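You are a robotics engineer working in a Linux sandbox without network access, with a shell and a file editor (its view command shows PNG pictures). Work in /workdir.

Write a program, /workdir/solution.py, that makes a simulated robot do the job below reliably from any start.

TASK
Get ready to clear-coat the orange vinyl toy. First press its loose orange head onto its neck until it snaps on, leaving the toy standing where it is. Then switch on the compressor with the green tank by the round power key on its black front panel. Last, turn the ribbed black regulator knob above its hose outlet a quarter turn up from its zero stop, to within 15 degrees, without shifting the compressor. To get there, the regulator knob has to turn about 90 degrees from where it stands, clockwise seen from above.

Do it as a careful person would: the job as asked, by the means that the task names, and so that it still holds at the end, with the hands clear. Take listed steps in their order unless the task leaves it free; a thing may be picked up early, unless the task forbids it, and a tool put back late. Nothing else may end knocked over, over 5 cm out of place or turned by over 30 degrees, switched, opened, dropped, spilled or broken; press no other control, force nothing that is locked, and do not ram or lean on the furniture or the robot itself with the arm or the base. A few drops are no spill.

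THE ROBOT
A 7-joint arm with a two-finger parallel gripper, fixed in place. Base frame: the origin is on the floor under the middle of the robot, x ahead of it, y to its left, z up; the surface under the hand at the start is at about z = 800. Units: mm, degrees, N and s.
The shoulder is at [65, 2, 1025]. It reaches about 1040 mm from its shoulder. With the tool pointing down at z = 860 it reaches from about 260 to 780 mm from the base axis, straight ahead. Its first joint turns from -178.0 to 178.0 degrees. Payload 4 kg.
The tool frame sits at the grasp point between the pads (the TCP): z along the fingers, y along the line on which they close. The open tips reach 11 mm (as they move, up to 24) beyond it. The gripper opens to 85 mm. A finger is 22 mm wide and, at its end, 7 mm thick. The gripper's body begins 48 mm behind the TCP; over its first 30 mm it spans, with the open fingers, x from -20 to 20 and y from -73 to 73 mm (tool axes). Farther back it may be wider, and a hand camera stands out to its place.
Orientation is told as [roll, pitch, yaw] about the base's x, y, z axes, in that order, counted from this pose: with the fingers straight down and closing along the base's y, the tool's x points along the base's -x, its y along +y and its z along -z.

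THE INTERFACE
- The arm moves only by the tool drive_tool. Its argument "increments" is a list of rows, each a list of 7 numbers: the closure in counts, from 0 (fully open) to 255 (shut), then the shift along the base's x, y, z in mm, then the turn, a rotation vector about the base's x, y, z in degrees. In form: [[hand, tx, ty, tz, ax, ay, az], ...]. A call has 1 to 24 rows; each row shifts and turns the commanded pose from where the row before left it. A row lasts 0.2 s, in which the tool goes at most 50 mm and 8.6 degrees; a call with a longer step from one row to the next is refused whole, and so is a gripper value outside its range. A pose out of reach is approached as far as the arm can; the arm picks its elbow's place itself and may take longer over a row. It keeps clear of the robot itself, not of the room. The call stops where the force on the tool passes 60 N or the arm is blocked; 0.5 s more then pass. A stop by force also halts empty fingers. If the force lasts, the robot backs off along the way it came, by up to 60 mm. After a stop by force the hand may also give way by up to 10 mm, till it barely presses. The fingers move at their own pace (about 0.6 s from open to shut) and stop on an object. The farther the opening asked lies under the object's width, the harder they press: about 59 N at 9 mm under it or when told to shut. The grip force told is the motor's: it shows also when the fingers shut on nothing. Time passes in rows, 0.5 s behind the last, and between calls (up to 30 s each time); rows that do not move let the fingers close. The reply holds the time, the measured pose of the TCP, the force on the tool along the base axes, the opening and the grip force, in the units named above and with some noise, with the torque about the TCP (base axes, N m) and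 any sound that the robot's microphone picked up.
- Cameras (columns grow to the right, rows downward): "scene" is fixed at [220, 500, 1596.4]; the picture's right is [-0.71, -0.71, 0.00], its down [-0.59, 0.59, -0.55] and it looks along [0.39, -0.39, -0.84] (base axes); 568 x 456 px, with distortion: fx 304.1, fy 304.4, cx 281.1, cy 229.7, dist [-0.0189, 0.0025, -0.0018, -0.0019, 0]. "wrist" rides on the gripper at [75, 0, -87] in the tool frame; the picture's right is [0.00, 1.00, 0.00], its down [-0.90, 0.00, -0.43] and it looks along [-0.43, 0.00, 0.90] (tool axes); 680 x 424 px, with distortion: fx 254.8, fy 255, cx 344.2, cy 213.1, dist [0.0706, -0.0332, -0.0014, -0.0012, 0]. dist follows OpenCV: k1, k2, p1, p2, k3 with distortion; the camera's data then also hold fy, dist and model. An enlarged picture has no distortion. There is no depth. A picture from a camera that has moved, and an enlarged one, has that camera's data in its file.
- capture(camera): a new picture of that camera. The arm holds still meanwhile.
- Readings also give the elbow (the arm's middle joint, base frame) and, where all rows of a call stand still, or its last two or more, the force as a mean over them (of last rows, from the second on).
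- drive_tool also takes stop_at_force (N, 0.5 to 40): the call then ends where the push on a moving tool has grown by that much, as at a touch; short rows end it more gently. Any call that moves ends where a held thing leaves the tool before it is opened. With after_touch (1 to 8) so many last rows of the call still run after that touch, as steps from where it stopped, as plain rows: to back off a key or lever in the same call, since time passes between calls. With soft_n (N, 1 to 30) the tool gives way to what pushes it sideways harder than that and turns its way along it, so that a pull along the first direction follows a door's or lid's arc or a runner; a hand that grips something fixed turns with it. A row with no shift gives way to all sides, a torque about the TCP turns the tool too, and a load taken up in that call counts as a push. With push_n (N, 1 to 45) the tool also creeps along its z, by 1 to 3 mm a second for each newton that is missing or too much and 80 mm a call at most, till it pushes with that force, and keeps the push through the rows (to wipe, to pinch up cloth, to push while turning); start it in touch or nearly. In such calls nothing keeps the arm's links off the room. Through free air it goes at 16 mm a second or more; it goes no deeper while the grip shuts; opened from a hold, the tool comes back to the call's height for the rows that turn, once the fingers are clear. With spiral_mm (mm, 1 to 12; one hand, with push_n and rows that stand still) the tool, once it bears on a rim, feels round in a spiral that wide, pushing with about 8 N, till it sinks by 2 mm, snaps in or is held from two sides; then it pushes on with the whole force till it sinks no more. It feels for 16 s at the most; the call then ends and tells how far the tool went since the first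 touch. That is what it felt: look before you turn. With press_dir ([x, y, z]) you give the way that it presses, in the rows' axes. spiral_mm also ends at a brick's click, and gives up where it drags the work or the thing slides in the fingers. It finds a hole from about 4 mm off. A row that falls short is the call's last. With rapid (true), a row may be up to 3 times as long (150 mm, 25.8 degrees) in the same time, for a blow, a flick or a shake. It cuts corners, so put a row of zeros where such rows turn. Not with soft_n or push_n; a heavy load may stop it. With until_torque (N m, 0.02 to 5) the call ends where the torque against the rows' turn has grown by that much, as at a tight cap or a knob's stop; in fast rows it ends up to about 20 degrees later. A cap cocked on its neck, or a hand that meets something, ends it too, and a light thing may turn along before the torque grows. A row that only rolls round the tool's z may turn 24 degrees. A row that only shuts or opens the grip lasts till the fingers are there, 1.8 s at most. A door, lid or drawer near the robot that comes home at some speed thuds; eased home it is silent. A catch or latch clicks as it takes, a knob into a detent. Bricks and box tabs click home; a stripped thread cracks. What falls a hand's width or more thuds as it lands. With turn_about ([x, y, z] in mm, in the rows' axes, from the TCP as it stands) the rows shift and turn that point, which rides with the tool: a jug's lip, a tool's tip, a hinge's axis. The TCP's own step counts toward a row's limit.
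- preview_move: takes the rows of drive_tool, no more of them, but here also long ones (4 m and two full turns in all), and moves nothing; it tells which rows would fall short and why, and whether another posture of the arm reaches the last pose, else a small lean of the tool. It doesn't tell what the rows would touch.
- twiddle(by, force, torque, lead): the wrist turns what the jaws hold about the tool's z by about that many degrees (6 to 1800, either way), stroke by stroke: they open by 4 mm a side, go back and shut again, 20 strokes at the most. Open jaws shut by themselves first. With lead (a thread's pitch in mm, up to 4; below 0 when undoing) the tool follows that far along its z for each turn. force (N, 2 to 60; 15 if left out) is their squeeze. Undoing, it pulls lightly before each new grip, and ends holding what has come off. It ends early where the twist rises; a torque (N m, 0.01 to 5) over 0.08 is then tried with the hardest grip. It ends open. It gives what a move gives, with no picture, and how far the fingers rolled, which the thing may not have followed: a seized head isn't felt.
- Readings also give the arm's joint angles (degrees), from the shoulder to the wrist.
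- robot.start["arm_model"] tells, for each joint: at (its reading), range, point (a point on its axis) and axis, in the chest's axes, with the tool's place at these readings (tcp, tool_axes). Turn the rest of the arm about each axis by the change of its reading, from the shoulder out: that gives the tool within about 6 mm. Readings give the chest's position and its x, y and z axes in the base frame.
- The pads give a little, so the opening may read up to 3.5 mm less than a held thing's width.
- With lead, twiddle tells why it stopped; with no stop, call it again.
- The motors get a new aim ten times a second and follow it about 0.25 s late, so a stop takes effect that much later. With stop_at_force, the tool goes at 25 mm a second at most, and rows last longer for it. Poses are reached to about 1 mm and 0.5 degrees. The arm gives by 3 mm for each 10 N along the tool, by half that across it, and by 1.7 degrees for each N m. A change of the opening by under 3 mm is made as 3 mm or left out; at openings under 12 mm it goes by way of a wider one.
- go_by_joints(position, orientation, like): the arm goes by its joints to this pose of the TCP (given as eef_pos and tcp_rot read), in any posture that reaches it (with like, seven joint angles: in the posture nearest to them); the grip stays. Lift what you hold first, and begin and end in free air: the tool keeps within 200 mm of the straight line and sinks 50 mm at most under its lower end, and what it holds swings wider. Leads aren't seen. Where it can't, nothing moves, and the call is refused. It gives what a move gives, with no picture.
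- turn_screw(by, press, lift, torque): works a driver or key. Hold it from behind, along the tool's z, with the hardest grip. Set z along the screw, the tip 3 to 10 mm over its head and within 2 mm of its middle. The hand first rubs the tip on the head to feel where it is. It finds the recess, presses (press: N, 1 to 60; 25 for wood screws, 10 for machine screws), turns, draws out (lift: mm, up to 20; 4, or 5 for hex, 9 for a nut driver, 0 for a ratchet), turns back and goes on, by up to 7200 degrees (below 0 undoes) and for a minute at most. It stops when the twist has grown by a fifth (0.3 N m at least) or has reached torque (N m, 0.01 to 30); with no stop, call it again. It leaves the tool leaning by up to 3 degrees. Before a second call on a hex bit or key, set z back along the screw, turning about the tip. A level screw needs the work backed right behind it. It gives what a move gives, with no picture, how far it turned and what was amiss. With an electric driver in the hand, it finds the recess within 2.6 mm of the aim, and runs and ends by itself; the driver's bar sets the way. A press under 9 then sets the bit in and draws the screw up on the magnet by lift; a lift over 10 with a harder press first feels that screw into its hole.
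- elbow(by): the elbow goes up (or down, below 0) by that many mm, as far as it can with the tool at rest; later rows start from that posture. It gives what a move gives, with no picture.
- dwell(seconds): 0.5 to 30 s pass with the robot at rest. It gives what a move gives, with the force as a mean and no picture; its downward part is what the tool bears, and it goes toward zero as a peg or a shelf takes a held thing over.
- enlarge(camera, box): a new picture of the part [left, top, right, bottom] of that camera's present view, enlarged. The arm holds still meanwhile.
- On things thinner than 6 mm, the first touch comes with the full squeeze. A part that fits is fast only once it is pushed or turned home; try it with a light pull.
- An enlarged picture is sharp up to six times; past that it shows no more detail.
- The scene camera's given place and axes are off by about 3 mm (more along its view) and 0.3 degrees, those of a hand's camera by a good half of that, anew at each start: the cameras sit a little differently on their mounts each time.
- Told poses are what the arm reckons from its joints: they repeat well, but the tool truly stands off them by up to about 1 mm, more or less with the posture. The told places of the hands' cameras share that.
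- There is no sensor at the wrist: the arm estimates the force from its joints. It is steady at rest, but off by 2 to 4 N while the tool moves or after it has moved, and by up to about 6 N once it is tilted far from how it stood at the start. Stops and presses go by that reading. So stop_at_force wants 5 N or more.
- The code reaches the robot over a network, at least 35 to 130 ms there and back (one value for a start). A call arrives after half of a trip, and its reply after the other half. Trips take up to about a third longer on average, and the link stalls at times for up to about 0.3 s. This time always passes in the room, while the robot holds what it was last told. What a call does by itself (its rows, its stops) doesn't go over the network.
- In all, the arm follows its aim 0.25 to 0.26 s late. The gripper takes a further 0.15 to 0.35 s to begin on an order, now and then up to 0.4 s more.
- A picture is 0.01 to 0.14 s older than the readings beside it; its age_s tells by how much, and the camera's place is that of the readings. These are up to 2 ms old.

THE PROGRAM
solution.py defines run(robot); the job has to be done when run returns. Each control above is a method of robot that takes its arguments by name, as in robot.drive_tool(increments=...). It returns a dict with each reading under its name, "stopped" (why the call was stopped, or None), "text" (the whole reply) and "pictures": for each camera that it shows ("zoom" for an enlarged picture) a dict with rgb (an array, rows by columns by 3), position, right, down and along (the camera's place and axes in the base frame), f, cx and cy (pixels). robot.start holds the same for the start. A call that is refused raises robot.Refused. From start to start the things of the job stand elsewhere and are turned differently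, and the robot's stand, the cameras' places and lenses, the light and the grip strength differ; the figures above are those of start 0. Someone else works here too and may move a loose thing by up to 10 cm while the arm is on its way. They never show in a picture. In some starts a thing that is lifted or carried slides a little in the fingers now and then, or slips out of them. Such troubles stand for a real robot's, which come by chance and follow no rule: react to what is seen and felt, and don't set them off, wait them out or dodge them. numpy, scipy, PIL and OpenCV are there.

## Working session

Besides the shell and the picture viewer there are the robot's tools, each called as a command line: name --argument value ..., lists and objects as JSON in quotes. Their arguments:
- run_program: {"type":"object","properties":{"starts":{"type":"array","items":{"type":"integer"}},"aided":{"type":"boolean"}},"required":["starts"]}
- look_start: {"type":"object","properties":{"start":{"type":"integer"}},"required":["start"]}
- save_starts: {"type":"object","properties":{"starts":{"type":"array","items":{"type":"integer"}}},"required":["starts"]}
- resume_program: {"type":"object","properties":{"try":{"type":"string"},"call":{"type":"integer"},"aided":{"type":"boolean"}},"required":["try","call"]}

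Start 0 reads:
t: 0.0
eef_pos: [374.7, 30.3, 1215.6]
tcp_rot: [0.0, -0.1, 0.1]
ft_force: [0.0, 0.0, 0.0]
ft_torque: [0.0, 0.0, 0.0]
gripper_width: 85.2
gripper_force: 0.2
joint angles: [109.6, -17.4, 77.9, 75.3, 17.9, 107.5, 153.5]
elbow: [110.1, -109.3, 1427.8]
chest position: [0.0, 0.2, 1024.8]
chest axes: [[1.0, 0.0, 0.0], [0.0, 1.0, 0.0], [0.0, 0.0, 1.0]]
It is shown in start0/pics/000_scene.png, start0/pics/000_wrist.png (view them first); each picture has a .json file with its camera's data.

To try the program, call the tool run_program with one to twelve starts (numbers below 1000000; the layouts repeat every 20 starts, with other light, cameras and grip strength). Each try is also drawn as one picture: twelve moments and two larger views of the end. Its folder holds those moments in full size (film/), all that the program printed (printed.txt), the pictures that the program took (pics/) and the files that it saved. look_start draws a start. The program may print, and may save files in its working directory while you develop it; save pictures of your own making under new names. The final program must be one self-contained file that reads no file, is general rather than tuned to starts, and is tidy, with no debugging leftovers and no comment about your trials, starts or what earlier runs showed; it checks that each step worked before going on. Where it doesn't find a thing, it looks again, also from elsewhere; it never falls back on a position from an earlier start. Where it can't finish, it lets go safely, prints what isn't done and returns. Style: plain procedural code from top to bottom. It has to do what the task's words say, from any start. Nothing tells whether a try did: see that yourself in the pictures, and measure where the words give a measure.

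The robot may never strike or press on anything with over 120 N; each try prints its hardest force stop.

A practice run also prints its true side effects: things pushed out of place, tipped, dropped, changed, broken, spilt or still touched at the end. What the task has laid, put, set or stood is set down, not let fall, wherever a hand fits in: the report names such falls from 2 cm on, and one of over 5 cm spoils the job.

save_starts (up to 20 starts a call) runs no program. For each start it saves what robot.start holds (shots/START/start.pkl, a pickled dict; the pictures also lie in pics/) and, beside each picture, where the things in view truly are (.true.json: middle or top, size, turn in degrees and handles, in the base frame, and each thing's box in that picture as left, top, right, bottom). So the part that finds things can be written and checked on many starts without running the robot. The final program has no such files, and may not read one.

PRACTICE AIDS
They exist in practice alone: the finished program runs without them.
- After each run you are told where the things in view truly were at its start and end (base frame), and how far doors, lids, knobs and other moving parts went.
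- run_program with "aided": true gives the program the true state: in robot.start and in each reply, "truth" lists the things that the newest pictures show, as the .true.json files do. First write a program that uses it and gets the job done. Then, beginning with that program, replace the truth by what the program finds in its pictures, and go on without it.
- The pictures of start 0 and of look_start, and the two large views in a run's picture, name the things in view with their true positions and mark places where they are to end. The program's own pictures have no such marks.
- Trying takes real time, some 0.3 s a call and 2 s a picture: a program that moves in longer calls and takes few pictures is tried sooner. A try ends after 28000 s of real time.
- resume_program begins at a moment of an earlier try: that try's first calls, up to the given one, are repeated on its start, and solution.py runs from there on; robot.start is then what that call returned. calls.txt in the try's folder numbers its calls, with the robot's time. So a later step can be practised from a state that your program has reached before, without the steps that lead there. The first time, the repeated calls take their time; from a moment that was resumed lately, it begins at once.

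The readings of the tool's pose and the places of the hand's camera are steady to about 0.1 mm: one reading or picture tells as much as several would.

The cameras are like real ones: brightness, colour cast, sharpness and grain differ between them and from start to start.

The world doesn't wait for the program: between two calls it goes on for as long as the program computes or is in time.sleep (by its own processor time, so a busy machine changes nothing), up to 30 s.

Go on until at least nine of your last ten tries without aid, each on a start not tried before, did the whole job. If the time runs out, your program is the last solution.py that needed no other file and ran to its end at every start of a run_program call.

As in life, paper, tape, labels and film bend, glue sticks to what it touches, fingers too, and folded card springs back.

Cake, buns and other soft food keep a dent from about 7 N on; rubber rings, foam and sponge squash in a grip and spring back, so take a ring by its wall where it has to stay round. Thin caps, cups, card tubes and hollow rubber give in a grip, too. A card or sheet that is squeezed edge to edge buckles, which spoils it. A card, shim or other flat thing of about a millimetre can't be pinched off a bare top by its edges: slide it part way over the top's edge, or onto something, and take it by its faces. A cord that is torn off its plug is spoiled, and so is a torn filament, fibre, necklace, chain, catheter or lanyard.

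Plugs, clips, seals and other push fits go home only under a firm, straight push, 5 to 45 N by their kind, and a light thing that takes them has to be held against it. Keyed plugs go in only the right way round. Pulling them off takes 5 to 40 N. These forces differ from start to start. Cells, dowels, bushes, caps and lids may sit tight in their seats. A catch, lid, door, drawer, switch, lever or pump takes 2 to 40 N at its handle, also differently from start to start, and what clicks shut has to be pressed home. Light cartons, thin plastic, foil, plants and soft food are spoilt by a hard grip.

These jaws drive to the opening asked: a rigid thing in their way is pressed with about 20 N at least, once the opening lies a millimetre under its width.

```bash
cd /workdir; ls -laR . | head -50; cat start0/pics/*.json; nproc; free -g
```

```text
.:
total 16
drwxr-xr-x  4 agent agent 4096 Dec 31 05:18 .
drwxr-xr-x 22 root  root  4096 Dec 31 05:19 ..
drwxr-xr-x  2 agent agent 4096 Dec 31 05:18 pics
drwxr-xr-x  3 agent agent 4096 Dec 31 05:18 start0

./pics:
total 8
drwxr-xr-x 2 agent agent 4096 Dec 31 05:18 .
drwxr-xr-x 4 agent agent 4096 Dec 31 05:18 ..

./start0:
total 12
drwxr-xr-x 3 agent agent 4096 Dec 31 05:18 .
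drwxr-xr-x 4 agent agent 4096 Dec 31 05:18 ..
drwxr-xr-x 2 agent agent 4096 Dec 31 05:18 pics

./start0/pics:
total 804
drwxr-xr-x 2 agent agent   4096 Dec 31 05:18 .
drwxr-xr-x 3 agent agent   4096 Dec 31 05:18 ..
-rw-r--r-- 1 agent agent    277 Jan  1  1970 000_scene.json
-rw-r--r-- 1 agent agent 415576 Jan  1  1970 000_scene.png
-rw-r--r-- 1 agent agent    270 Jan  1  1970 000_wrist.json
-rw-r--r-- 1 agent agent 387607 Jan  1  1970 000_wrist.png
{"position": [220.0, 500.0, 1596.4], "right": [-0.7054, -0.7088, 0.0], "down": [-0.5923, 0.5895, -0.5492], "along": [0.3893, -0.3874, -0.8357], "f": 304.1, "cx": 281.1, "cy": 229.7, "fy": 304.4, "dist": [-0.0189, 0.0025, -0.0018, -0.0019, 0], "model": "radial", "age_s": 0.113}{"position": [300.1, 29.5, 1302.4], "right": [-0.0003, 1.0, -0.0], "down": [0.9018, 0.0002, 0.4323], "along": [0.4323, 0.0002, -0.9018], "f": 254.8, "cx": 344.2, "cy": 213.1, "fy": 255.0, "dist": [0.0706, -0.0332, -0.0014, -0.0012, 0], "model": "radial", "age_s": 0.055}2
               total        used        free      shared  buff/cache   available
Mem:               3           0           3           0           0           3
Swap:              0           0           0
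```

View /workdir/start0/pics/000_scene.png

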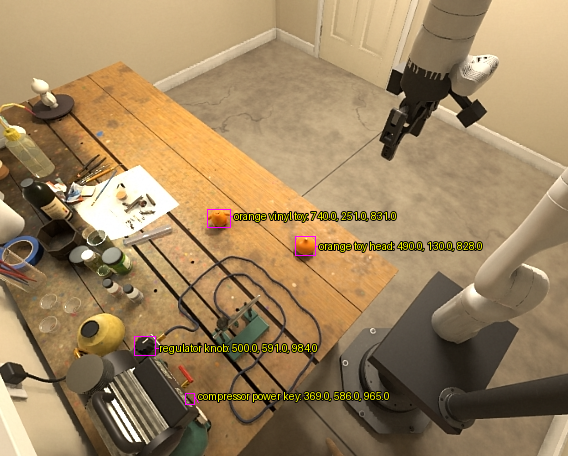

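View /workdir/start0/pics/000_wrist.png

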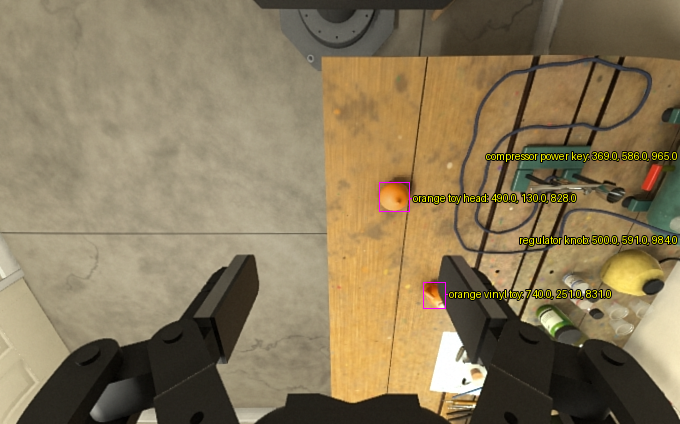

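save_starts --starts '[0,1,2,3,4,5,6,7,8,9,10,11,12,13,14,15,16,17,18,19]'

```text
shots/0: start.pkl, pics/000_scene.true.json, pics/000_wrist.true.json
shots/1: start.pkl, pics/000_scene.true.json, pics/000_wrist.true.json
shots/2: start.pkl, pics/000_scene.true.json, pics/000_wrist.true.json
shots/3: start.pkl, pics/000_scene.true.json, pics/000_wrist.true.json
shots/4: start.pkl, pics/000_scene.true.json, pics/000_wrist.true.json
shots/5: start.pkl, pics/000_scene.true.json, pics/000_wrist.true.json
shots/6: start.pkl, pics/000_scene.true.json, pics/000_wrist.true.json
shots/7: start.pkl, pics/000_scene.true.json, pics/000_wrist.true.json
shots/8: start.pkl, pics/000_scene.true.json, pics/000_wrist.true.json
shots/9: start.pkl, pics/000_scene.true.json, pics/000_wrist.true.json
shots/10: start.pkl, pics/000_scene.true.json, pics/000_wrist.true.json
shots/11: start.pkl, pics/000_scene.true.json, pics/000_wrist.true.json
shots/12: start.pkl, pics/000_scene.true.json, pics/000_wrist.true.json
shots/13: start.pkl, pics/000_scene.true.json, pics/000_wrist.true.json
shots/14: start.pkl, pics/000_scene.true.json, pics/000_wrist.true.json
shots/15: start.pkl, pics/000_scene.true.json, pics/000_wrist.true.json
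shots/16: start.pkl, pics/000_scene.true.json, pics/000_wrist.true.json
shots/17: start.pkl, pics/000_scene.true.json, pics/000_wrist.true.json
shots/18: start.pkl, pics/000_scene.true.json, pics/000_wrist.true.json
shots/19: start.pkl, pics/000_scene.true.json, pics/000_wrist.true.json
```

```bash
cd /workdir; ls shots/0 shots/0/pics; cat shots/0/pics/*.true.json; echo; python3 -c "
import pickle
d=pickle.load(open('shots/0/start.pkl','rb'))
for k,v in d.items():
    if k=='pictures':
        for c,p in v.items():
            print(c,{a:(b if a!='rgb' else b.shape) for a,b in p.items()})
    else: print(k,repr(v))
"; python3 -c "
import cv2,scipy,numpy,sys;print(cv2.__version__,scipy.__version__,numpy.__version__,sys.version)"; pip list 2>/dev/null
```

```text
shots/0:
pics
start.pkl

shots/0/pics:
000_scene.json
000_scene.png
000_scene.true.json
000_wrist.json
000_wrist.png
000_wrist.true.json
{"time_s": 0.0, "things": [{"name": "orange vinyl toy", "centre": [740.0, 251.0, 831.0], "size": [77.0, 49.0, 62.0], "yaw": 60.0, "tilt": 0, "foot_top_z": [800.0, 862.0], "box": [207, 209, 230, 227]}, {"name": "compressor power key", "centre": [369.0, 586.0, 965.0], "handles": [[369.0, 584.0, 965.0]], "moves": "slides", "axis": [0.0, 1.0, 0.0], "now": -0.0, "shut_open": [0.0, 2.0], "box": [185, 393, 194, 404]}, {"name": "regulator knob", "centre": [500.0, 591.0, 984.0], "handles": [[500.0, 591.0, 985.0]], "moves": "turns", "axis": [0.0, 0.0, -1.0], "pivot": [500.0, 591.0, 972.0], "now": 0.0, "shut_open": [0.0, 280.0], "box": [134, 336, 155, 355]}, {"name": "orange toy head", "centre": [490.0, 130.0, 828.0], "size": [59.0, 59.0, 56.0], "yaw": 0.0, "tilt": 0, "foot_top_z": [800.0, 856.0], "box": [295, 236, 315, 255]}]}{"time_s": 0.0, "things": [{"name": "orange vinyl toy", "centre":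 [740.0, 251.0, 831.0], "size": [77.0, 49.0, 62.0], "yaw": 60.0, "tilt": 0, "foot_top_z": [800.0, 862.0], "box": [423, 282, 445, 308]}, {"name": "compressor power key", "centre": [369.0, 586.0, 965.0], "handles": [[369.0, 584.0, 965.0]], "moves": "slides", "axis": [0.0, 1.0, 0.0], "now": -0.0, "shut_open": [0.0, 2.0], "box": [733, 147, 739, 164]}, {"name": "regulator knob", "centre": [500.0, 591.0, 984.0], "handles": [[500.0, 591.0, 985.0]], "moves": "turns", "axis": [0.0, 0.0, -1.0], "pivot": [500.0, 591.0, 972.0], "now": 0.0, "shut_open": [0.0, 280.0], "box": [705, 230, 734, 256]}, {"name": "orange toy head", "centre": [490.0, 130.0, 828.0], "size": [59.0, 59.0, 56.0], "yaw": 0.0, "tilt": 0, "foot_top_z": [800.0, 856.0], "box": [379, 182, 409, 211]}]}
stopped None
text 't: 0.0\neef_pos: [374.7, 30.3, 1215.6]\ntcp_rot: [0.0, -0.1, 0.1]\nft_force: [0.0, 0.0, 0.0]\nft_torque: [0.0, 0.0, 0.0]\ngripper_width: 85.2\ngripper_force: 0.2\njoint angles: [109.6, -17.4, 77.9, 75.3, 17.9, 107.5, 153.5]\nelbow: [110.1, -109.3, 1427.8]\nchest position: [0.0, 0.2, 1024.8]\nchest axes: [[1.0, 0.0, 0.0], [0.0, 1.0, 0.0], [0.0, 0.0, 1.0]]'
t 0.0
eef_pos [374.7, 30.3, 1215.6]
tcp_rot [0.0, -0.1, 0.1]
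ft_force [0.0, 0.0, 0.0]
ft_torque [0.0, 0.0, 0.0]
gripper_width 85.2
gripper_force 0.2
joint angles [109.6, -17.4, 77.9, 75.3, 17.9, 107.5, 153.5]
elbow [110.1, -109.3, 1427.8]
chest position [0.0, 0.2, 1024.8]
chest axes [[1.0, 0.0, 0.0], [0.0, 1.0, 0.0], [0.0, 0.0, 1.0]]
scene {'position': array([ 220. ,  500. , 1596.4]), 'right': array([-0.7054, -0.7088,  0.    ]), 'down': array([-0.5923,  0.5895, -0.5492]), 'along': array([ 0.3893, -0.3874, -0.8357]), 'f': 304.1, 'cx': 281.1, 'cy': 229.7, 'fy': 304.4, 'dist': array([-0.0189,  0.0025, -0.0018, -0.0019,  0.    ]), 'model': 'radial', 'age_s': 0.113, 'rgb': (456, 568, 3)}
wrist {'position': array([ 300.1,   29.5, 1302.4]), 'right': array([-3.e-04,  1.e+00, -0.e+00]), 'down': array([9.018e-01, 2.000e-04, 4.323e-01]), 'along': array([ 4.323e-01,  2.000e-04, -9.018e-01]), 'f': 254.8, 'cx': 344.2, 'cy': 213.1, 'fy': 255.0, 'dist': array([ 0.0706, -0.0332, -0.0014, -0.0012,  0.    ]), 'model': 'radial', 'age_s': 0.055, 'rgb': (424, 680, 3)}
arm_model {'at': [109.58, -17.4, 77.94, 75.31, 17.91, 107.54, 153.47], 'range': [[-175.0, 175.0], [-126.0, 126.0], [-175.0, 175.0], [2.0, 145.0], [-175.0, 175.0], [-117.0, 117.0], [-175.0, 175.0]], 'point': [[60.0, 0.0, -128.4], [65.1, 1.8, 0.0], [92.2, -55.3, 200.8], [110.0, -109.5, 403.4], [284.3, -15.3, 468.3], [374.5, 30.1, 500.3], [374.7, 30.3, 332.8]], 'axis': [[0.0, 0.0, 1.0], [-0.9422, -0.3351, 0.0], [-0.1002, 0.2818, -0.9542], [-0.5095, 0.8092, 0.2925], [-0.8521, -0.4272, -0.3024], [-0.448, 0.894, -0.0006], [-0.0012, 0.0001, 1.0]], 'slides': [False, False, False, False, False, False, False], 'tcp': [374.8, 30.3, 190.8], 'tool_axes': [[-1.0, -0.0015, -0.0012], [-0.0015, 1.0, -0.0001], [0.0012, -0.0001, -1.0]]}
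4.12.0 1.16.1 2.3.5 3.13.15 (main, Aug  5 2026, 12:25:43) [GCC 15.3.0]
```

```bash
cd /workdir; python3 -c "
import pickle,json,numpy as np
from PIL import Image
for s in range(20):
    d=pickle.load(open(f'shots/{s}/start.pkl','rb'))
    t=json.load(open(f'shots/{s}/pics/000_scene.true.json'))
    p=d['pictures']['scene']
    print(s,d['eef_pos'],d['tcp_rot'],d['joint angles'],d['chest position'],p['position'],p['along'],p['f'],p['rgb'].shape,d['pictures']['wrist']['f'],d['pictures']['wrist']['rgb'].shape)
    for x in t['things']: print('    ',{k:v for k,v in x.items() if k not in('moves','shut_open')})
for cam in ('scene','wrist'):
  for part in range(2):
    ims=[Image.open(f'shots/{s}/pics/000_{cam}.png') for s in range(part*10,part*10+10)]
    w,h=ims[0].size
    M=Image.new('RGB',(w*3,h*4))
    for i,im in enumerate(ims): M.paste(im,(i%3*w,i//3*h))
    M.save(f'm_{cam}{part}.png')
"
```

```text
0 [374.7, 30.3, 1215.6] [0.0, -0.1, 0.1] [109.6, -17.4, 77.9, 75.3, 17.9, 107.5, 153.5] [0.0, 0.2, 1024.8] [ 220.   500.  1596.4] [ 0.3893 -0.3874 -0.8357] 304.1 (456, 568, 3) 254.8 (424, 680, 3)
     {'name': 'orange vinyl toy', 'centre': [740.0, 251.0, 831.0], 'size': [77.0, 49.0, 62.0], 'yaw': 60.0, 'tilt': 0, 'foot_top_z': [800.0, 862.0], 'box': [207, 209, 230, 227]}
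     {'name': 'compressor power key', 'centre': [369.0, 586.0, 965.0], 'handles': [[369.0, 584.0, 965.0]], 'axis': [0.0, 1.0, 0.0], 'now': -0.0, 'box': [185, 393, 194, 404]}
     {'name': 'regulator knob', 'centre': [500.0, 591.0, 984.0], 'handles': [[500.0, 591.0, 985.0]], 'axis': [0.0, 0.0, -1.0], 'pivot': [500.0, 591.0, 972.0], 'now': 0.0, 'box': [134, 336, 155, 355]}
     {'name': 'orange toy head', 'centre': [490.0, 130.0, 828.0], 'size': [59.0, 59.0, 56.0], 'yaw': 0.0, 'tilt': 0, 'foot_top_z': [800.0, 856.0], 'box': [295, 236, 315, 255]}
1 [216.0, 307.9, 1215.3] [0.0, 0.0, 0.0] [66.3, 5.6, 4.0, 69.5, -0.4, 105.0, 117.6] [-0.0, -0.1, 1024.7] [ 400.   500.  1596.4] [-0.1462 -0.2115 -0.9664] 281.0 (456, 568, 3) 254.8 (424, 680, 3)
     {'name': 'orange vinyl toy', 'centre': [624.0, 95.0, 831.0], 'size': [77.0, 49.0, 62.0], 'yaw': -11.0, 'tilt': 0, 'foot_top_z': [800.0, 862.0], 'box': [120, 222, 146, 240]}
     {'name': 'compressor power key', 'centre': [369.0, 586.0, 965.0], 'handles': [[369.0, 584.0, 965.0]], 'axis': [0.0, 1.0, 0.0], 'now': -0.0, 'box': [311, 327, 320, 333]}
     {'name': 'regulator knob', 'centre': [500.0, 591.0, 984.0], 'handles': [[500.0, 591.0, 985.0]], 'axis': [0.0, 0.0, -1.0], 'pivot': [500.0, 591.0, 972.0], 'now': 0.0, 'box': [258, 363, 274, 382]}
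     {'name': 'whole airbrush', 'centre': [450.0, 414.0, 877.0], 'size': [27.0, 145.0, 80.0], 'yaw': 0.0, 'tilt': 0, 'foot_top_z': [837.0, 918.0], 'box': [228, 264, 262, 313]}
2 [166.6, 337.4, 1215.1] [0.0, 0.0, 0.0] [72.3, 6.9, 0.0, 68.0, 0.0, 105.2, 107.8] [-0.1, -0.1, 1024.7] [ 400.  -500.  1436.4] [ 0.1597  0.9076 -0.3884] 243.9 (456, 568, 3) 254.8 (424, 680, 3)
     {'name': 'orange vinyl toy', 'centre': [670.0, 64.0, 831.0], 'size': [77.0, 49.0, 62.0], 'yaw': 142.0, 'tilt': 0, 'foot_top_z': [800.0, 862.0], 'box': [322, 322, 343, 342]}
     {'name': 'compressor power key', 'centre': [369.0, 586.0, 965.0], 'handles': [[369.0, 584.0, 965.0]], 'axis': [0.0, 1.0, 0.0], 'now': -0.0}
     {'name': 'regulator knob', 'centre': [500.0, 591.0, 984.0], 'handles': [[500.0, 591.0, 985.0]], 'axis': [0.0, 0.0, -1.0], 'pivot': [500.0, 591.0, 972.0], 'now': 0.0, 'box': [258, 226, 265, 233]}
     {'name': 'whole airbrush', 'centre': [450.0, 414.0, 877.0], 'size': [27.0, 145.0, 80.0], 'yaw': 0.0, 'tilt': 0, 'foot_top_z': [837.0, 918.0], 'box': [251, 255, 257, 278]}
3 [316.9, 203.4, 1215.3] [0.0, 0.0, 0.0] [38.0, 3.2, -0.1, 72.1, 0.0, 104.7, 141.9] [0.1, 0.0, 1024.9] [  50.  -650.  1436.4] [ 0.7077  0.6033 -0.3676] 277.6 (456, 568, 3) 254.8 (424, 680, 3)
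     {'name': 'orange vinyl toy', 'centre': [633.0, 23.0, 831.0], 'size': [77.0, 49.0, 62.0], 'yaw': 65.0, 'tilt': 0, 'foot_top_z': [800.0, 862.0], 'box': [237, 283, 250, 302]}
     {'name': 'compressor power key', 'centre': [369.0, 536.0, 965.0], 'handles': [[369.0, 534.0, 965.0]], 'axis': [0.0, 1.0, 0.0], 'now': -0.0, 'box': [103, 241, 110, 246]}
     {'name': 'regulator knob', 'centre': [500.0, 541.0, 984.0], 'handles': [[500.0, 541.0, 985.0]], 'axis': [0.0, 0.0, -1.0], 'pivot': [500.0, 541.0, 972.0], 'now': 0.0, 'box': [134, 226, 142, 234]}
     {'name': 'spray trigger', 'centre': [450.0, 375.0, 897.0], 'handles': [[450.0, 375.0, 900.0]], 'axis': [0.0, 0.0, -1.0], 'now': -0.0}
     {'name': 'whole airbrush', 'centre': [450.0, 364.0, 877.0], 'size': [27.0, 145.0, 80.0], 'yaw': 0.0, 'tilt': 0, 'foot_top_z': [837.0, 918.0], 'box': [140, 256, 160, 277]}
     {'name': 'orange toy head', 'centre': [490.0, 80.0, 828.0], 'size': [59.0, 59.0, 56.0], 'yaw': 0.0, 'tilt': 0, 'foot_top_z': [800.0, 856.0], 'box': [194, 297, 211, 313]}
     {'name': 'air hose', 'centre': [452.0, 345.0, 813.0], 'corners': [[615.0, 441.0, 804.0], [284.0, 498.0, 803.0], [285.0, 245.0, 803.0], [624.0, 256.0, 803.0]], 'top_z': 959.0, 'box': [93, 237, 206, 320]}
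4 [215.8, 308.5, 1215.2] [0.0, 0.0, 0.0] [66.4, 5.6, 4.0, 69.5, -0.4, 105.0, 117.5] [0.2, -0.1, 1024.6] [ 400.  -650.  1436.4] [ 0.3428  0.7838 -0.5178] 290.2 (456, 568, 3) 254.8 (424, 680, 3)
     {'name': 'orange vinyl toy', 'centre': [874.0, 70.0, 831.0], 'size': [77.0, 49.0, 62.0], 'yaw': 167.0, 'tilt': 0, 'foot_top_z': [800.0, 862.0], 'box': [311, 244, 331, 262]}
     {'name': 'compressor power key', 'centre': [419.0, 536.0, 965.0], 'handles': [[419.0, 534.0, 965.0]], 'axis': [0.0, 1.0, 0.0], 'now': -0.0, 'box': [165, 188, 171, 193]}
     {'name': 'regulator knob', 'centre': [550.0, 541.0, 984.0], 'handles': [[550.0, 541.0, 985.0]], 'axis': [0.0, 0.0, -1.0], 'pivot': [550.0, 541.0, 972.0], 'now': 0.0, 'box': [195, 177, 204, 184]}
     {'name': 'yellow paint bottle', 'centre': [405.0, 676.0, 1314.0], 'size': [30.0, 30.0, 68.0], 'yaw': 0.0, 'tilt': 0, 'foot_top_z': [1280.0, 1348.0], 'box': [137, 85, 149, 102]}
     {'name': 'yellow paint bottle cap', 'centre': [405.0, 676.0, 1345.0], 'size': [22.0, 22.0, 13.0], 'yaw': 0.0, 'tilt': 0, 'foot_top_z': [1338.0, 1351.0], 'box': [137, 81, 144, 86]}
     {'name': 'whole airbrush', 'centre': [500.0, 364.0, 877.0], 'size': [27.0, 145.0, 80.0], 'yaw': 0.0, 'tilt': 0, 'foot_top_z': [837.0, 918.0], 'box': [192, 209, 204, 233]}
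5 [199.4, 318.9, 1215.1] [0.0, 0.0, 0.0] [69.5, 6.0, 4.0, 69.0, -0.5, 105.0, 114.4] [0.1, 0.0, 1024.8] [ 400.  -500.  1596.4] [-0.023   0.8169 -0.5763] 306.1 (456, 568, 3) 254.8 (424, 680, 3)
     {'name': 'orange vinyl toy', 'centre': [590.0, 154.0, 831.0], 'size': [77.0, 49.0, 62.0], 'yaw': -81.0, 'tilt': 0, 'foot_top_z': [800.0, 862.0], 'box': [340, 301, 355, 323]}
     {'name': 'compressor power key', 'centre': [369.0, 586.0, 965.0], 'handles': [[369.0, 584.0, 965.0]], 'axis': [0.0, 1.0, 0.0], 'now': -0.0}
     {'name': 'regulator knob', 'centre': [500.0, 591.0, 984.0], 'handles': [[500.0, 591.0, 985.0]], 'axis': [0.0, 0.0, -1.0], 'pivot': [500.0, 591.0, 972.0], 'now': 0.0, 'box': [310, 196, 318, 205]}
     {'name': 'whole airbrush', 'centre': [450.0, 414.0, 877.0], 'size': [27.0, 145.0, 80.0], 'yaw': 0.0, 'tilt': 0, 'foot_top_z': [837.0, 918.0], 'box': [299, 231, 306, 260]}
     {'name': 'yellow paint bottle', 'centre': [341.0, 726.0, 1314.0], 'size': [30.0, 30.0, 68.0], 'yaw': 0.0, 'tilt': 0, 'foot_top_z': [1280.0, 1348.0], 'box': [272, 101, 279, 117]}
6 [375.3, 26.8, 1215.3] [0.0, 0.0, 0.0] [121.9, -31.6, 65.1, 75.1, 31.8, 115.6, 134.6] [-0.1, 0.2, 1024.8] [ 220.   500.  1596.4] [ 0.324  -0.3461 -0.8805] 275.3 (456, 568, 3) 254.8 (424, 680, 3)
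     {'name': 'orange vinyl toy', 'centre': [704.0, 179.0, 831.0], 'size': [77.0, 49.0, 62.0], 'yaw': 170.0, 'tilt': 0, 'foot_top_z': [800.0, 862.0], 'box': [235, 183, 249, 201]}
     {'name': 'compressor power key', 'centre': [369.0, 636.0, 965.0], 'handles': [[369.0, 634.0, 965.0]], 'axis': [0.0, 1.0, 0.0], 'now': -0.0, 'box': [176, 372, 184, 381]}
     {'name': 'regulator knob', 'centre': [500.0, 641.0, 984.0], 'handles': [[500.0, 641.0, 985.0]], 'axis': [0.0, 0.0, -1.0], 'pivot': [500.0, 641.0, 972.0], 'now': 0.0, 'box': [127, 322, 147, 339]}
     {'name': 'orange toy head', 'centre': [490.0, 180.0, 828.0], 'size': [59.0, 59.0, 56.0], 'yaw': 0.0, 'tilt': 0, 'foot_top_z': [800.0, 856.0], 'box': [279, 221, 297, 239]}
7 [346.9, 145.6, 1268.2] [0.0, 0.0, 0.0] [16.6, 5.5, -12.0, 59.4, 1.3, 115.2, 151.9] [0.2, -0.0, 1024.9] [ 400.   500.  1596.4] [ 0.0161 -0.3903 -0.9206] 231.5 (456, 568, 3) 254.8 (424, 680, 3)
     {'name': 'orange vinyl toy', 'centre': [612.0, 188.0, 831.0], 'size': [77.0, 49.0, 62.0], 'yaw': -87.0, 'tilt': 0, 'foot_top_z': [800.0, 862.0], 'box': [220, 220, 234, 240]}
     {'name': 'compressor power key', 'centre': [419.0, 586.0, 965.0], 'handles': [[419.0, 584.0, 965.0]], 'axis': [0.0, 1.0, 0.0], 'now': -0.0, 'box': [267, 363, 277, 365]}
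     {'name': 'regulator knob', 'centre': [550.0, 591.0, 984.0], 'handles': [[550.0, 591.0, 985.0]], 'axis': [0.0, 0.0, -1.0], 'pivot': [550.0, 591.0, 972.0], 'now': 0.0, 'box': [208, 357, 223, 373]}
8 [158.6, 341.1, 1215.3] [0.0, 0.0, 0.0] [76.5, 7.0, 3.4, 67.8, -0.4, 105.2, 106.8] [0.1, 0.1, 1024.8] [ 400.   500.  1596.4] [-0.1575 -0.423  -0.8923] 204.4 (456, 568, 3) 254.8 (424, 680, 3)
     {'name': 'orange vinyl toy', 'centre': [694.0, 65.0, 831.0], 'size': [77.0, 49.0, 62.0], 'yaw': -74.0, 'tilt': 0, 'foot_top_z': [800.0, 862.0], 'box': [167, 242, 183, 257]}
     {'name': 'compressor power key', 'centre': [419.0, 586.0, 965.0], 'handles': [[419.0, 584.0, 965.0]], 'axis': [0.0, 1.0, 0.0], 'now': -0.0, 'box': [281, 369, 289, 374]}
     {'name': 'regulator knob', 'centre': [550.0, 591.0, 984.0], 'handles': [[550.0, 591.0, 985.0]], 'axis': [0.0, 0.0, -1.0], 'pivot': [550.0, 591.0, 972.0], 'now': 0.0, 'box': [228, 388, 242, 407]}
9 [304.7, 220.5, 1215.3] [0.0, 0.0, 0.0] [42.7, 3.4, 1.0, 71.8, -0.1, 104.7, 138.3] [0.1, 0.0, 1024.8] [ 400.  -650.  1436.4] [-0.2336  0.7898 -0.5671] 251.6 (456, 568, 3) 254.8 (424, 680, 3)
     {'name': 'orange vinyl toy', 'centre': [630.0, 208.0, 831.0], 'size': [77.0, 49.0, 62.0], 'yaw': -125.0, 'tilt': 0, 'foot_top_z': [800.0, 862.0], 'box': [391, 240, 406, 257]}
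     {'name': 'compressor power key', 'centre': [419.0, 636.0, 965.0], 'handles': [[419.0, 634.0, 965.0]], 'axis': [0.0, 1.0, 0.0], 'now': -0.0}
     {'name': 'regulator knob', 'centre': [550.0, 641.0, 984.0], 'handles': [[550.0, 641.0, 985.0]], 'axis': [0.0, 0.0, -1.0], 'pivot': [550.0, 641.0, 972.0], 'now': 0.0, 'box': [379, 165, 386, 171]}
10 [328.4, 183.6, 1215.2] [0.0, 0.0, 0.0] [34.2, 2.9, 0.0, 72.4, 0.0, 104.7, 145.8] [-0.1, 0.1, 1024.9] [ 400.  -650.  1436.4] [-0.1722  0.7632 -0.6228] 230.1 (456, 568, 3) 254.8 (424, 680, 3)
     {'name': 'orange vinyl toy', 'centre': [704.0, 167.0, 831.0], 'size': [77.0, 49.0, 62.0], 'yaw': -159.0, 'tilt': 0, 'foot_top_z': [800.0, 862.0], 'box': [388, 225, 405, 241]}
     {'name': 'compressor power key', 'centre': [369.0, 536.0, 965.0], 'handles': [[369.0, 534.0, 965.0]], 'axis': [0.0, 1.0, 0.0], 'now': -0.0}
     {'name': 'regulator knob', 'centre': [500.0, 541.0, 984.0], 'handles': [[500.0, 541.0, 985.0]], 'axis': [0.0, 0.0, -1.0], 'pivot': [500.0, 541.0, 972.0], 'now': 0.0, 'box': [348, 155, 355, 162]}
     {'name': 'spray trigger', 'centre': [450.0, 375.0, 897.0], 'handles': [[450.0, 375.0, 900.0]], 'axis': [0.0, 0.0, -1.0], 'now': -0.0}
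     {'name': 'whole airbrush', 'centre': [450.0, 364.0, 877.0], 'size': [27.0, 145.0, 80.0], 'yaw': 0.0, 'tilt': 0, 'foot_top_z': [837.0, 918.0], 'box': [335, 181, 342, 200]}
     {'name': 'orange toy head', 'centre': [490.0, 80.0, 828.0], 'size': [59.0, 59.0, 56.0], 'yaw': 0.0, 'tilt': 0, 'foot_top_z': [800.0, 856.0], 'box': [336, 234, 351, 247]}
11 [368.0, -78.0, 1215.4] [0.0, 0.0, 0.0] [4.5, 1.4, 19.8, 74.1, -0.5, 104.6, -164.8] [0.1, -0.0, 1024.6] [ 400.   500.  1596.4] [-0.1605 -0.3548 -0.9211] 204.4 (456, 568, 3) 254.8 (424, 680, 3)
     {'name': 'orange vinyl toy', 'centre': [788.0, 149.0, 831.0], 'size': [77.0, 49.0, 62.0], 'yaw': -56.0, 'tilt': 0, 'foot_top_z': [800.0, 862.0], 'box': [141, 262, 160, 276]}
     {'name': 'regulator knob', 'centre': [550.0, 591.0, 984.0], 'handles': [[550.0, 591.0, 985.0]], 'axis': [0.0, 0.0, -1.0], 'pivot': [550.0, 591.0, 972.0], 'now': 0.0, 'box': [235, 367, 249, 384]}
12 [374.3, -36.8, 1215.1] [-0.1, 0.1, 0.0] [106.6, -27.6, 69.1, 75.2, 28.0, 112.8, 151.6] [0.2, 0.0, 1024.8] [ 220.  -500.  1596.4] [ 0.6254  0.233  -0.7447] 254.7 (456, 568, 3) 254.8 (424, 680, 3)
     {'name': 'orange vinyl toy', 'centre': [678.0, -420.0, 831.0], 'size': [77.0, 49.0, 62.0], 'yaw': 112.0, 'tilt': 0, 'foot_top_z': [800.0, 862.0], 'box': [295, 270, 315, 286]}
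     {'name': 'compressor power key', 'centre': [711.0, 189.0, 965.0], 'handles': [[709.0, 188.0, 965.0]], 'axis': [0.71, 0.71, 0.0], 'now': -0.0, 'box': [148, 198, 155, 203]}
     {'name': 'regulator knob', 'centre': [807.0, 100.0, 984.0], 'handles': [[807.0, 100.0, 985.0]], 'axis': [0.0, 0.0, -1.0], 'pivot': [807.0, 100.0, 972.0], 'now': 0.0, 'box': [181, 181, 191, 191]}
     {'name': 'whole airbrush', 'centre': [647.0, 11.0, 877.0], 'size': [27.0, 145.0, 80.0], 'yaw': -45.0, 'tilt': 0, 'foot_top_z': [837.0, 918.0], 'box': [180, 224, 194, 256]}
     {'name': 'orange toy head', 'centre': [474.0, -219.0, 828.0], 'size': [59.0, 59.0, 56.0], 'yaw': -45.0, 'tilt': 0, 'foot_top_z': [800.0, 856.0], 'box': [216, 303, 235, 322]}
13 [259.1, -272.6, 1215.3] [0.0, 0.0, 0.0] [-32.2, 4.3, 24.8, 71.2, -1.8, 104.9, -123.5] [-0.2, 0.1, 1024.8] [ 400.  -500.  1596.4] [-0.0954  0.1138 -0.9889] 228.1 (456, 568, 3) 254.8 (424, 680, 3)
     {'name': 'orange vinyl toy', 'centre': [70.0, -796.0, 831.0], 'size': [77.0, 49.0, 62.0], 'yaw': -48.0, 'tilt': 0, 'foot_top_z': [800.0, 862.0], 'box': [139, 257, 158, 279]}
     {'name': 'compressor power key', 'centre': [586.0, -369.0, 965.0], 'handles': [[584.0, -369.0, 965.0]], 'axis': [1.0, 0.0, 0.0], 'now': -0.0, 'box': [360, 267, 366, 274]}
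     {'name': 'regulator knob', 'centre': [591.0, -500.0, 984.0], 'handles': [[591.0, -500.0, 985.0]], 'axis': [0.0, 0.0, -1.0], 'pivot': [591.0, -500.0, 972.0], 'now': 0.0, 'box': [330, 304, 343, 317]}
     {'name': 'spray trigger', 'centre': [425.0, -450.0, 897.0], 'handles': [[425.0, -450.0, 900.0]], 'axis': [0.0, 0.0, -1.0], 'now': -0.0}
     {'name': 'whole airbrush', 'centre': [414.0, -450.0, 877.0], 'size': [27.0, 145.0, 80.0], 'yaw': -90.0, 'tilt': 0, 'foot_top_z': [837.0, 918.0], 'box': [277, 239, 313, 270]}
     {'name': 'yellow paint bottle', 'centre': [682.0, -390.0, 1314.0], 'size': [30.0, 30.0, 68.0], 'yaw': -90.0, 'tilt': 0, 'foot_top_z': [1280.0, 1348.0], 'box': [481, 322, 539, 362]}
14 [376.4, -3.3, 1215.1] [0.0, 0.0, 0.1] [108.3, -22.9, 73.3, 75.3, 23.3, 110.0, 152.1] [0.0, 0.1, 1024.8] [ 400.  -650.  1596.4] [-0.2872  0.6379 -0.7146] 235.6 (456, 568, 3) 254.8 (424, 680, 3)
     {'name': 'orange vinyl toy', 'centre': [838.0, 188.0, 831.0], 'size': [77.0, 49.0, 62.0], 'yaw': -8.0, 'tilt': 0, 'foot_top_z': [800.0, 862.0], 'box': [452, 252, 472, 267]}
     {'name': 'compressor power key', 'centre': [419.0, 586.0, 965.0], 'handles': [[419.0, 584.0, 965.0]], 'axis': [0.0, 1.0, 0.0], 'now': -0.0}
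     {'name': 'regulator knob', 'centre': [550.0, 591.0, 984.0], 'handles': [[550.0, 591.0, 985.0]], 'axis': [0.0, 0.0, -1.0], 'pivot': [550.0, 591.0, 972.0], 'now': 0.0, 'box': [405, 160, 412, 167]}
     {'name': 'orange toy head', 'centre': [540.0, 130.0, 828.0], 'size': [59.0, 59.0, 56.0], 'yaw': 0.0, 'tilt': 0, 'foot_top_z': [800.0, 856.0], 'box': [377, 241, 392, 254]}
15 [382.2, 255.7, 1215.5] [0.0, 0.0, 0.0] [37.4, 15.4, -1.4, 57.2, 0.4, 107.4, 141.4] [-0.2, 0.0, 1024.7] [ 400.  -650.  1596.4] [ 0.1005  0.8445 -0.5261] 296.2 (456, 568, 3) 254.8 (424, 680, 3)
     {'name': 'orange vinyl toy', 'centre': [569.0, 84.0, 831.0], 'size': [77.0, 49.0, 62.0], 'yaw': -102.0, 'tilt': 0, 'foot_top_z': [800.0, 862.0], 'box': [297, 297, 311, 316]}
     {'name': 'compressor power key', 'centre': [369.0, 636.0, 965.0], 'handles': [[369.0, 634.0, 965.0]], 'axis': [0.0, 1.0, 0.0], 'now': -0.0}
     {'name': 'regulator knob', 'centre': [500.0, 641.0, 984.0], 'handles': [[500.0, 641.0, 985.0]], 'axis': [0.0, 0.0, -1.0], 'pivot': [500.0, 641.0, 972.0], 'now': 0.0, 'box': [267, 195, 274, 203]}
     {'name': 'spray trigger', 'centre': [450.0, 475.0, 897.0], 'handles': [[450.0, 475.0, 900.0]], 'axis': [0.0, 0.0, -1.0], 'now': -0.0}
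     {'name': 'whole airbrush', 'centre': [450.0, 464.0, 877.0], 'size': [27.0, 145.0, 80.0], 'yaw': 0.0, 'tilt': 0, 'foot_top_z': [837.0, 918.0], 'box': [259, 225, 265, 247]}
     {'name': 'orange toy head', 'centre': [490.0, 180.0, 828.0], 'size': [59.0, 59.0, 56.0], 'yaw': 0.0, 'tilt': 0, 'foot_top_z': [800.0, 856.0], 'box': [271, 283, 287, 298]}
16 [416.5, 194.9, 1214.9] [0.0, 0.1, 0.0] [16.1, 15.7, -19.2, 57.8, 5.3, 107.4, 146.9] [0.0, -0.1, 1024.9] [ 220.  -500.  1436.4] [ 0.4939  0.834  -0.2458] 246.7 (456, 568, 3) 254.8 (424, 680, 3)
     {'name': 'orange vinyl toy', 'centre': [727.0, 150.0, 831.0], 'size': [77.0, 49.0, 62.0], 'yaw': -12.0, 'tilt': 0, 'foot_top_z': [800.0, 862.0], 'box': [301, 323, 318, 341]}
     {'name': 'compressor power key', 'centre': [369.0, 536.0, 965.0], 'handles': [[369.0, 534.0, 965.0]], 'axis': [0.0, 1.0, 0.0], 'now': -0.0, 'box': [185, 279, 191, 284]}
     {'name': 'regulator knob', 'centre': [500.0, 541.0, 984.0], 'handles': [[500.0, 541.0, 985.0]], 'axis': [0.0, 0.0, -1.0], 'pivot': [500.0, 541.0, 972.0], 'now': 0.0, 'box': [214, 267, 222, 275]}
     {'name': 'spray trigger', 'centre': [450.0, 375.0, 897.0], 'handles': [[450.0, 375.0, 900.0]], 'axis': [0.0, 0.0, -1.0], 'now': -0.0}
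     {'name': 'whole airbrush', 'centre': [450.0, 364.0, 877.0], 'size': [27.0, 145.0, 80.0], 'yaw': 0.0, 'tilt': 0, 'foot_top_z': [837.0, 918.0], 'box': [213, 298, 227, 323]}
     {'name': 'orange toy head', 'centre': [490.0, 80.0, 828.0], 'size': [59.0, 59.0, 56.0], 'yaw': 0.0, 'tilt': 0, 'foot_top_z': [800.0, 856.0], 'box': [252, 360, 272, 380]}
     {'name': 'air hose', 'centre': [452.0, 345.0, 813.0], 'corners': [[615.0, 441.0, 804.0], [284.0, 498.0, 803.0], [285.0, 245.0, 803.0], [624.0, 256.0, 803.0]], 'top_z': 959.0, 'box': [168, 278, 273, 368]}
     {'name': 'airbrush stand', 'centre': [440.0, 375.0, 846.0], 'size': [90.0, 120.0, 92.0], 'yaw': 0.0, 'tilt': 0, 'foot_top_z': [800.0, 892.0], 'box': [203, 304, 234, 342]}
17 [138.7, 349.8, 1215.2] [0.0, 0.0, -0.1] [78.0, 7.6, 1.1, 67.1, -0.1, 105.3, 103.0] [-0.1, -0.1, 1024.8] [ 400.  -650.  1436.4] [ 0.3321  0.7339 -0.5925] 248.6 (456, 568, 3) 254.8 (424, 680, 3)
     {'name': 'orange vinyl toy', 'centre': [852.0, 148.0, 831.0], 'size': [77.0, 49.0, 62.0], 'yaw': 114.0, 'tilt': 0, 'foot_top_z': [800.0, 862.0], 'box': [294, 212, 307, 227]}
     {'name': 'regulator knob', 'centre': [500.0, 591.0, 984.0], 'handles': [[500.0, 591.0, 985.0]], 'axis': [0.0, 0.0, -1.0], 'pivot': [500.0, 591.0, 972.0], 'now': 0.0, 'box': [191, 160, 198, 167]}
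18 [375.2, 33.8, 1235.4] [0.0, -0.1, -0.1] [122.9, -28.3, 68.4, 70.5, 29.8, 117.2, 137.6] [0.0, -0.0, 1024.8] [ 220.   500.  1596.4] [ 0.3173 -0.2522 -0.9142] 238.0 (456, 568, 3) 254.8 (424, 680, 3)
     {'name': 'orange vinyl toy', 'centre': [609.0, 141.0, 831.0], 'size': [77.0, 49.0, 62.0], 'yaw': -152.0, 'tilt': 0, 'foot_top_z': [800.0, 862.0], 'box': [281, 178, 299, 193]}
     {'name': 'compressor power key', 'centre': [369.0, 636.0, 965.0], 'handles': [[369.0, 634.0, 965.0]], 'axis': [0.0, 1.0, 0.0], 'now': -0.0, 'box': [197, 316, 203, 323]}
     {'name': 'regulator knob', 'centre': [500.0, 641.0, 984.0], 'handles': [[500.0, 641.0, 985.0]], 'axis': [0.0, 0.0, -1.0], 'pivot': [500.0, 641.0, 972.0], 'now': 0.0, 'box': [163, 272, 178, 285]}
19 [114.4, 358.6, 1215.8] [0.1, 0.0, 0.0] [82.1, 8.0, 1.1, 66.5, -0.2, 105.4, 99.0] [0.1, -0.1, 1024.9] [ 400.  -500.  1436.4] [ 0.2217  0.9059 -0.3609] 300.6 (456, 568, 3) 254.8 (424, 680, 3)
     {'name': 'orange vinyl toy', 'centre': [726.0, 255.0, 831.0], 'size': [77.0, 49.0, 62.0], 'yaw': 79.0, 'tilt': 0, 'foot_top_z': [800.0, 862.0], 'box': [317, 303, 332, 325]}
     {'name': 'compressor power key', 'centre': [369.0, 586.0, 965.0], 'handles': [[369.0, 584.0, 965.0]], 'axis': [0.0, 1.0, 0.0], 'now': -0.0, 'box': [204, 244, 210, 249]}
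     {'name': 'regulator knob', 'centre': [500.0, 591.0, 984.0], 'handles': [[500.0, 591.0, 985.0]], 'axis': [0.0, 0.0, -1.0], 'pivot': [500.0, 591.0, 972.0], 'now': 0.0, 'box': [237, 234, 245, 242]}
```

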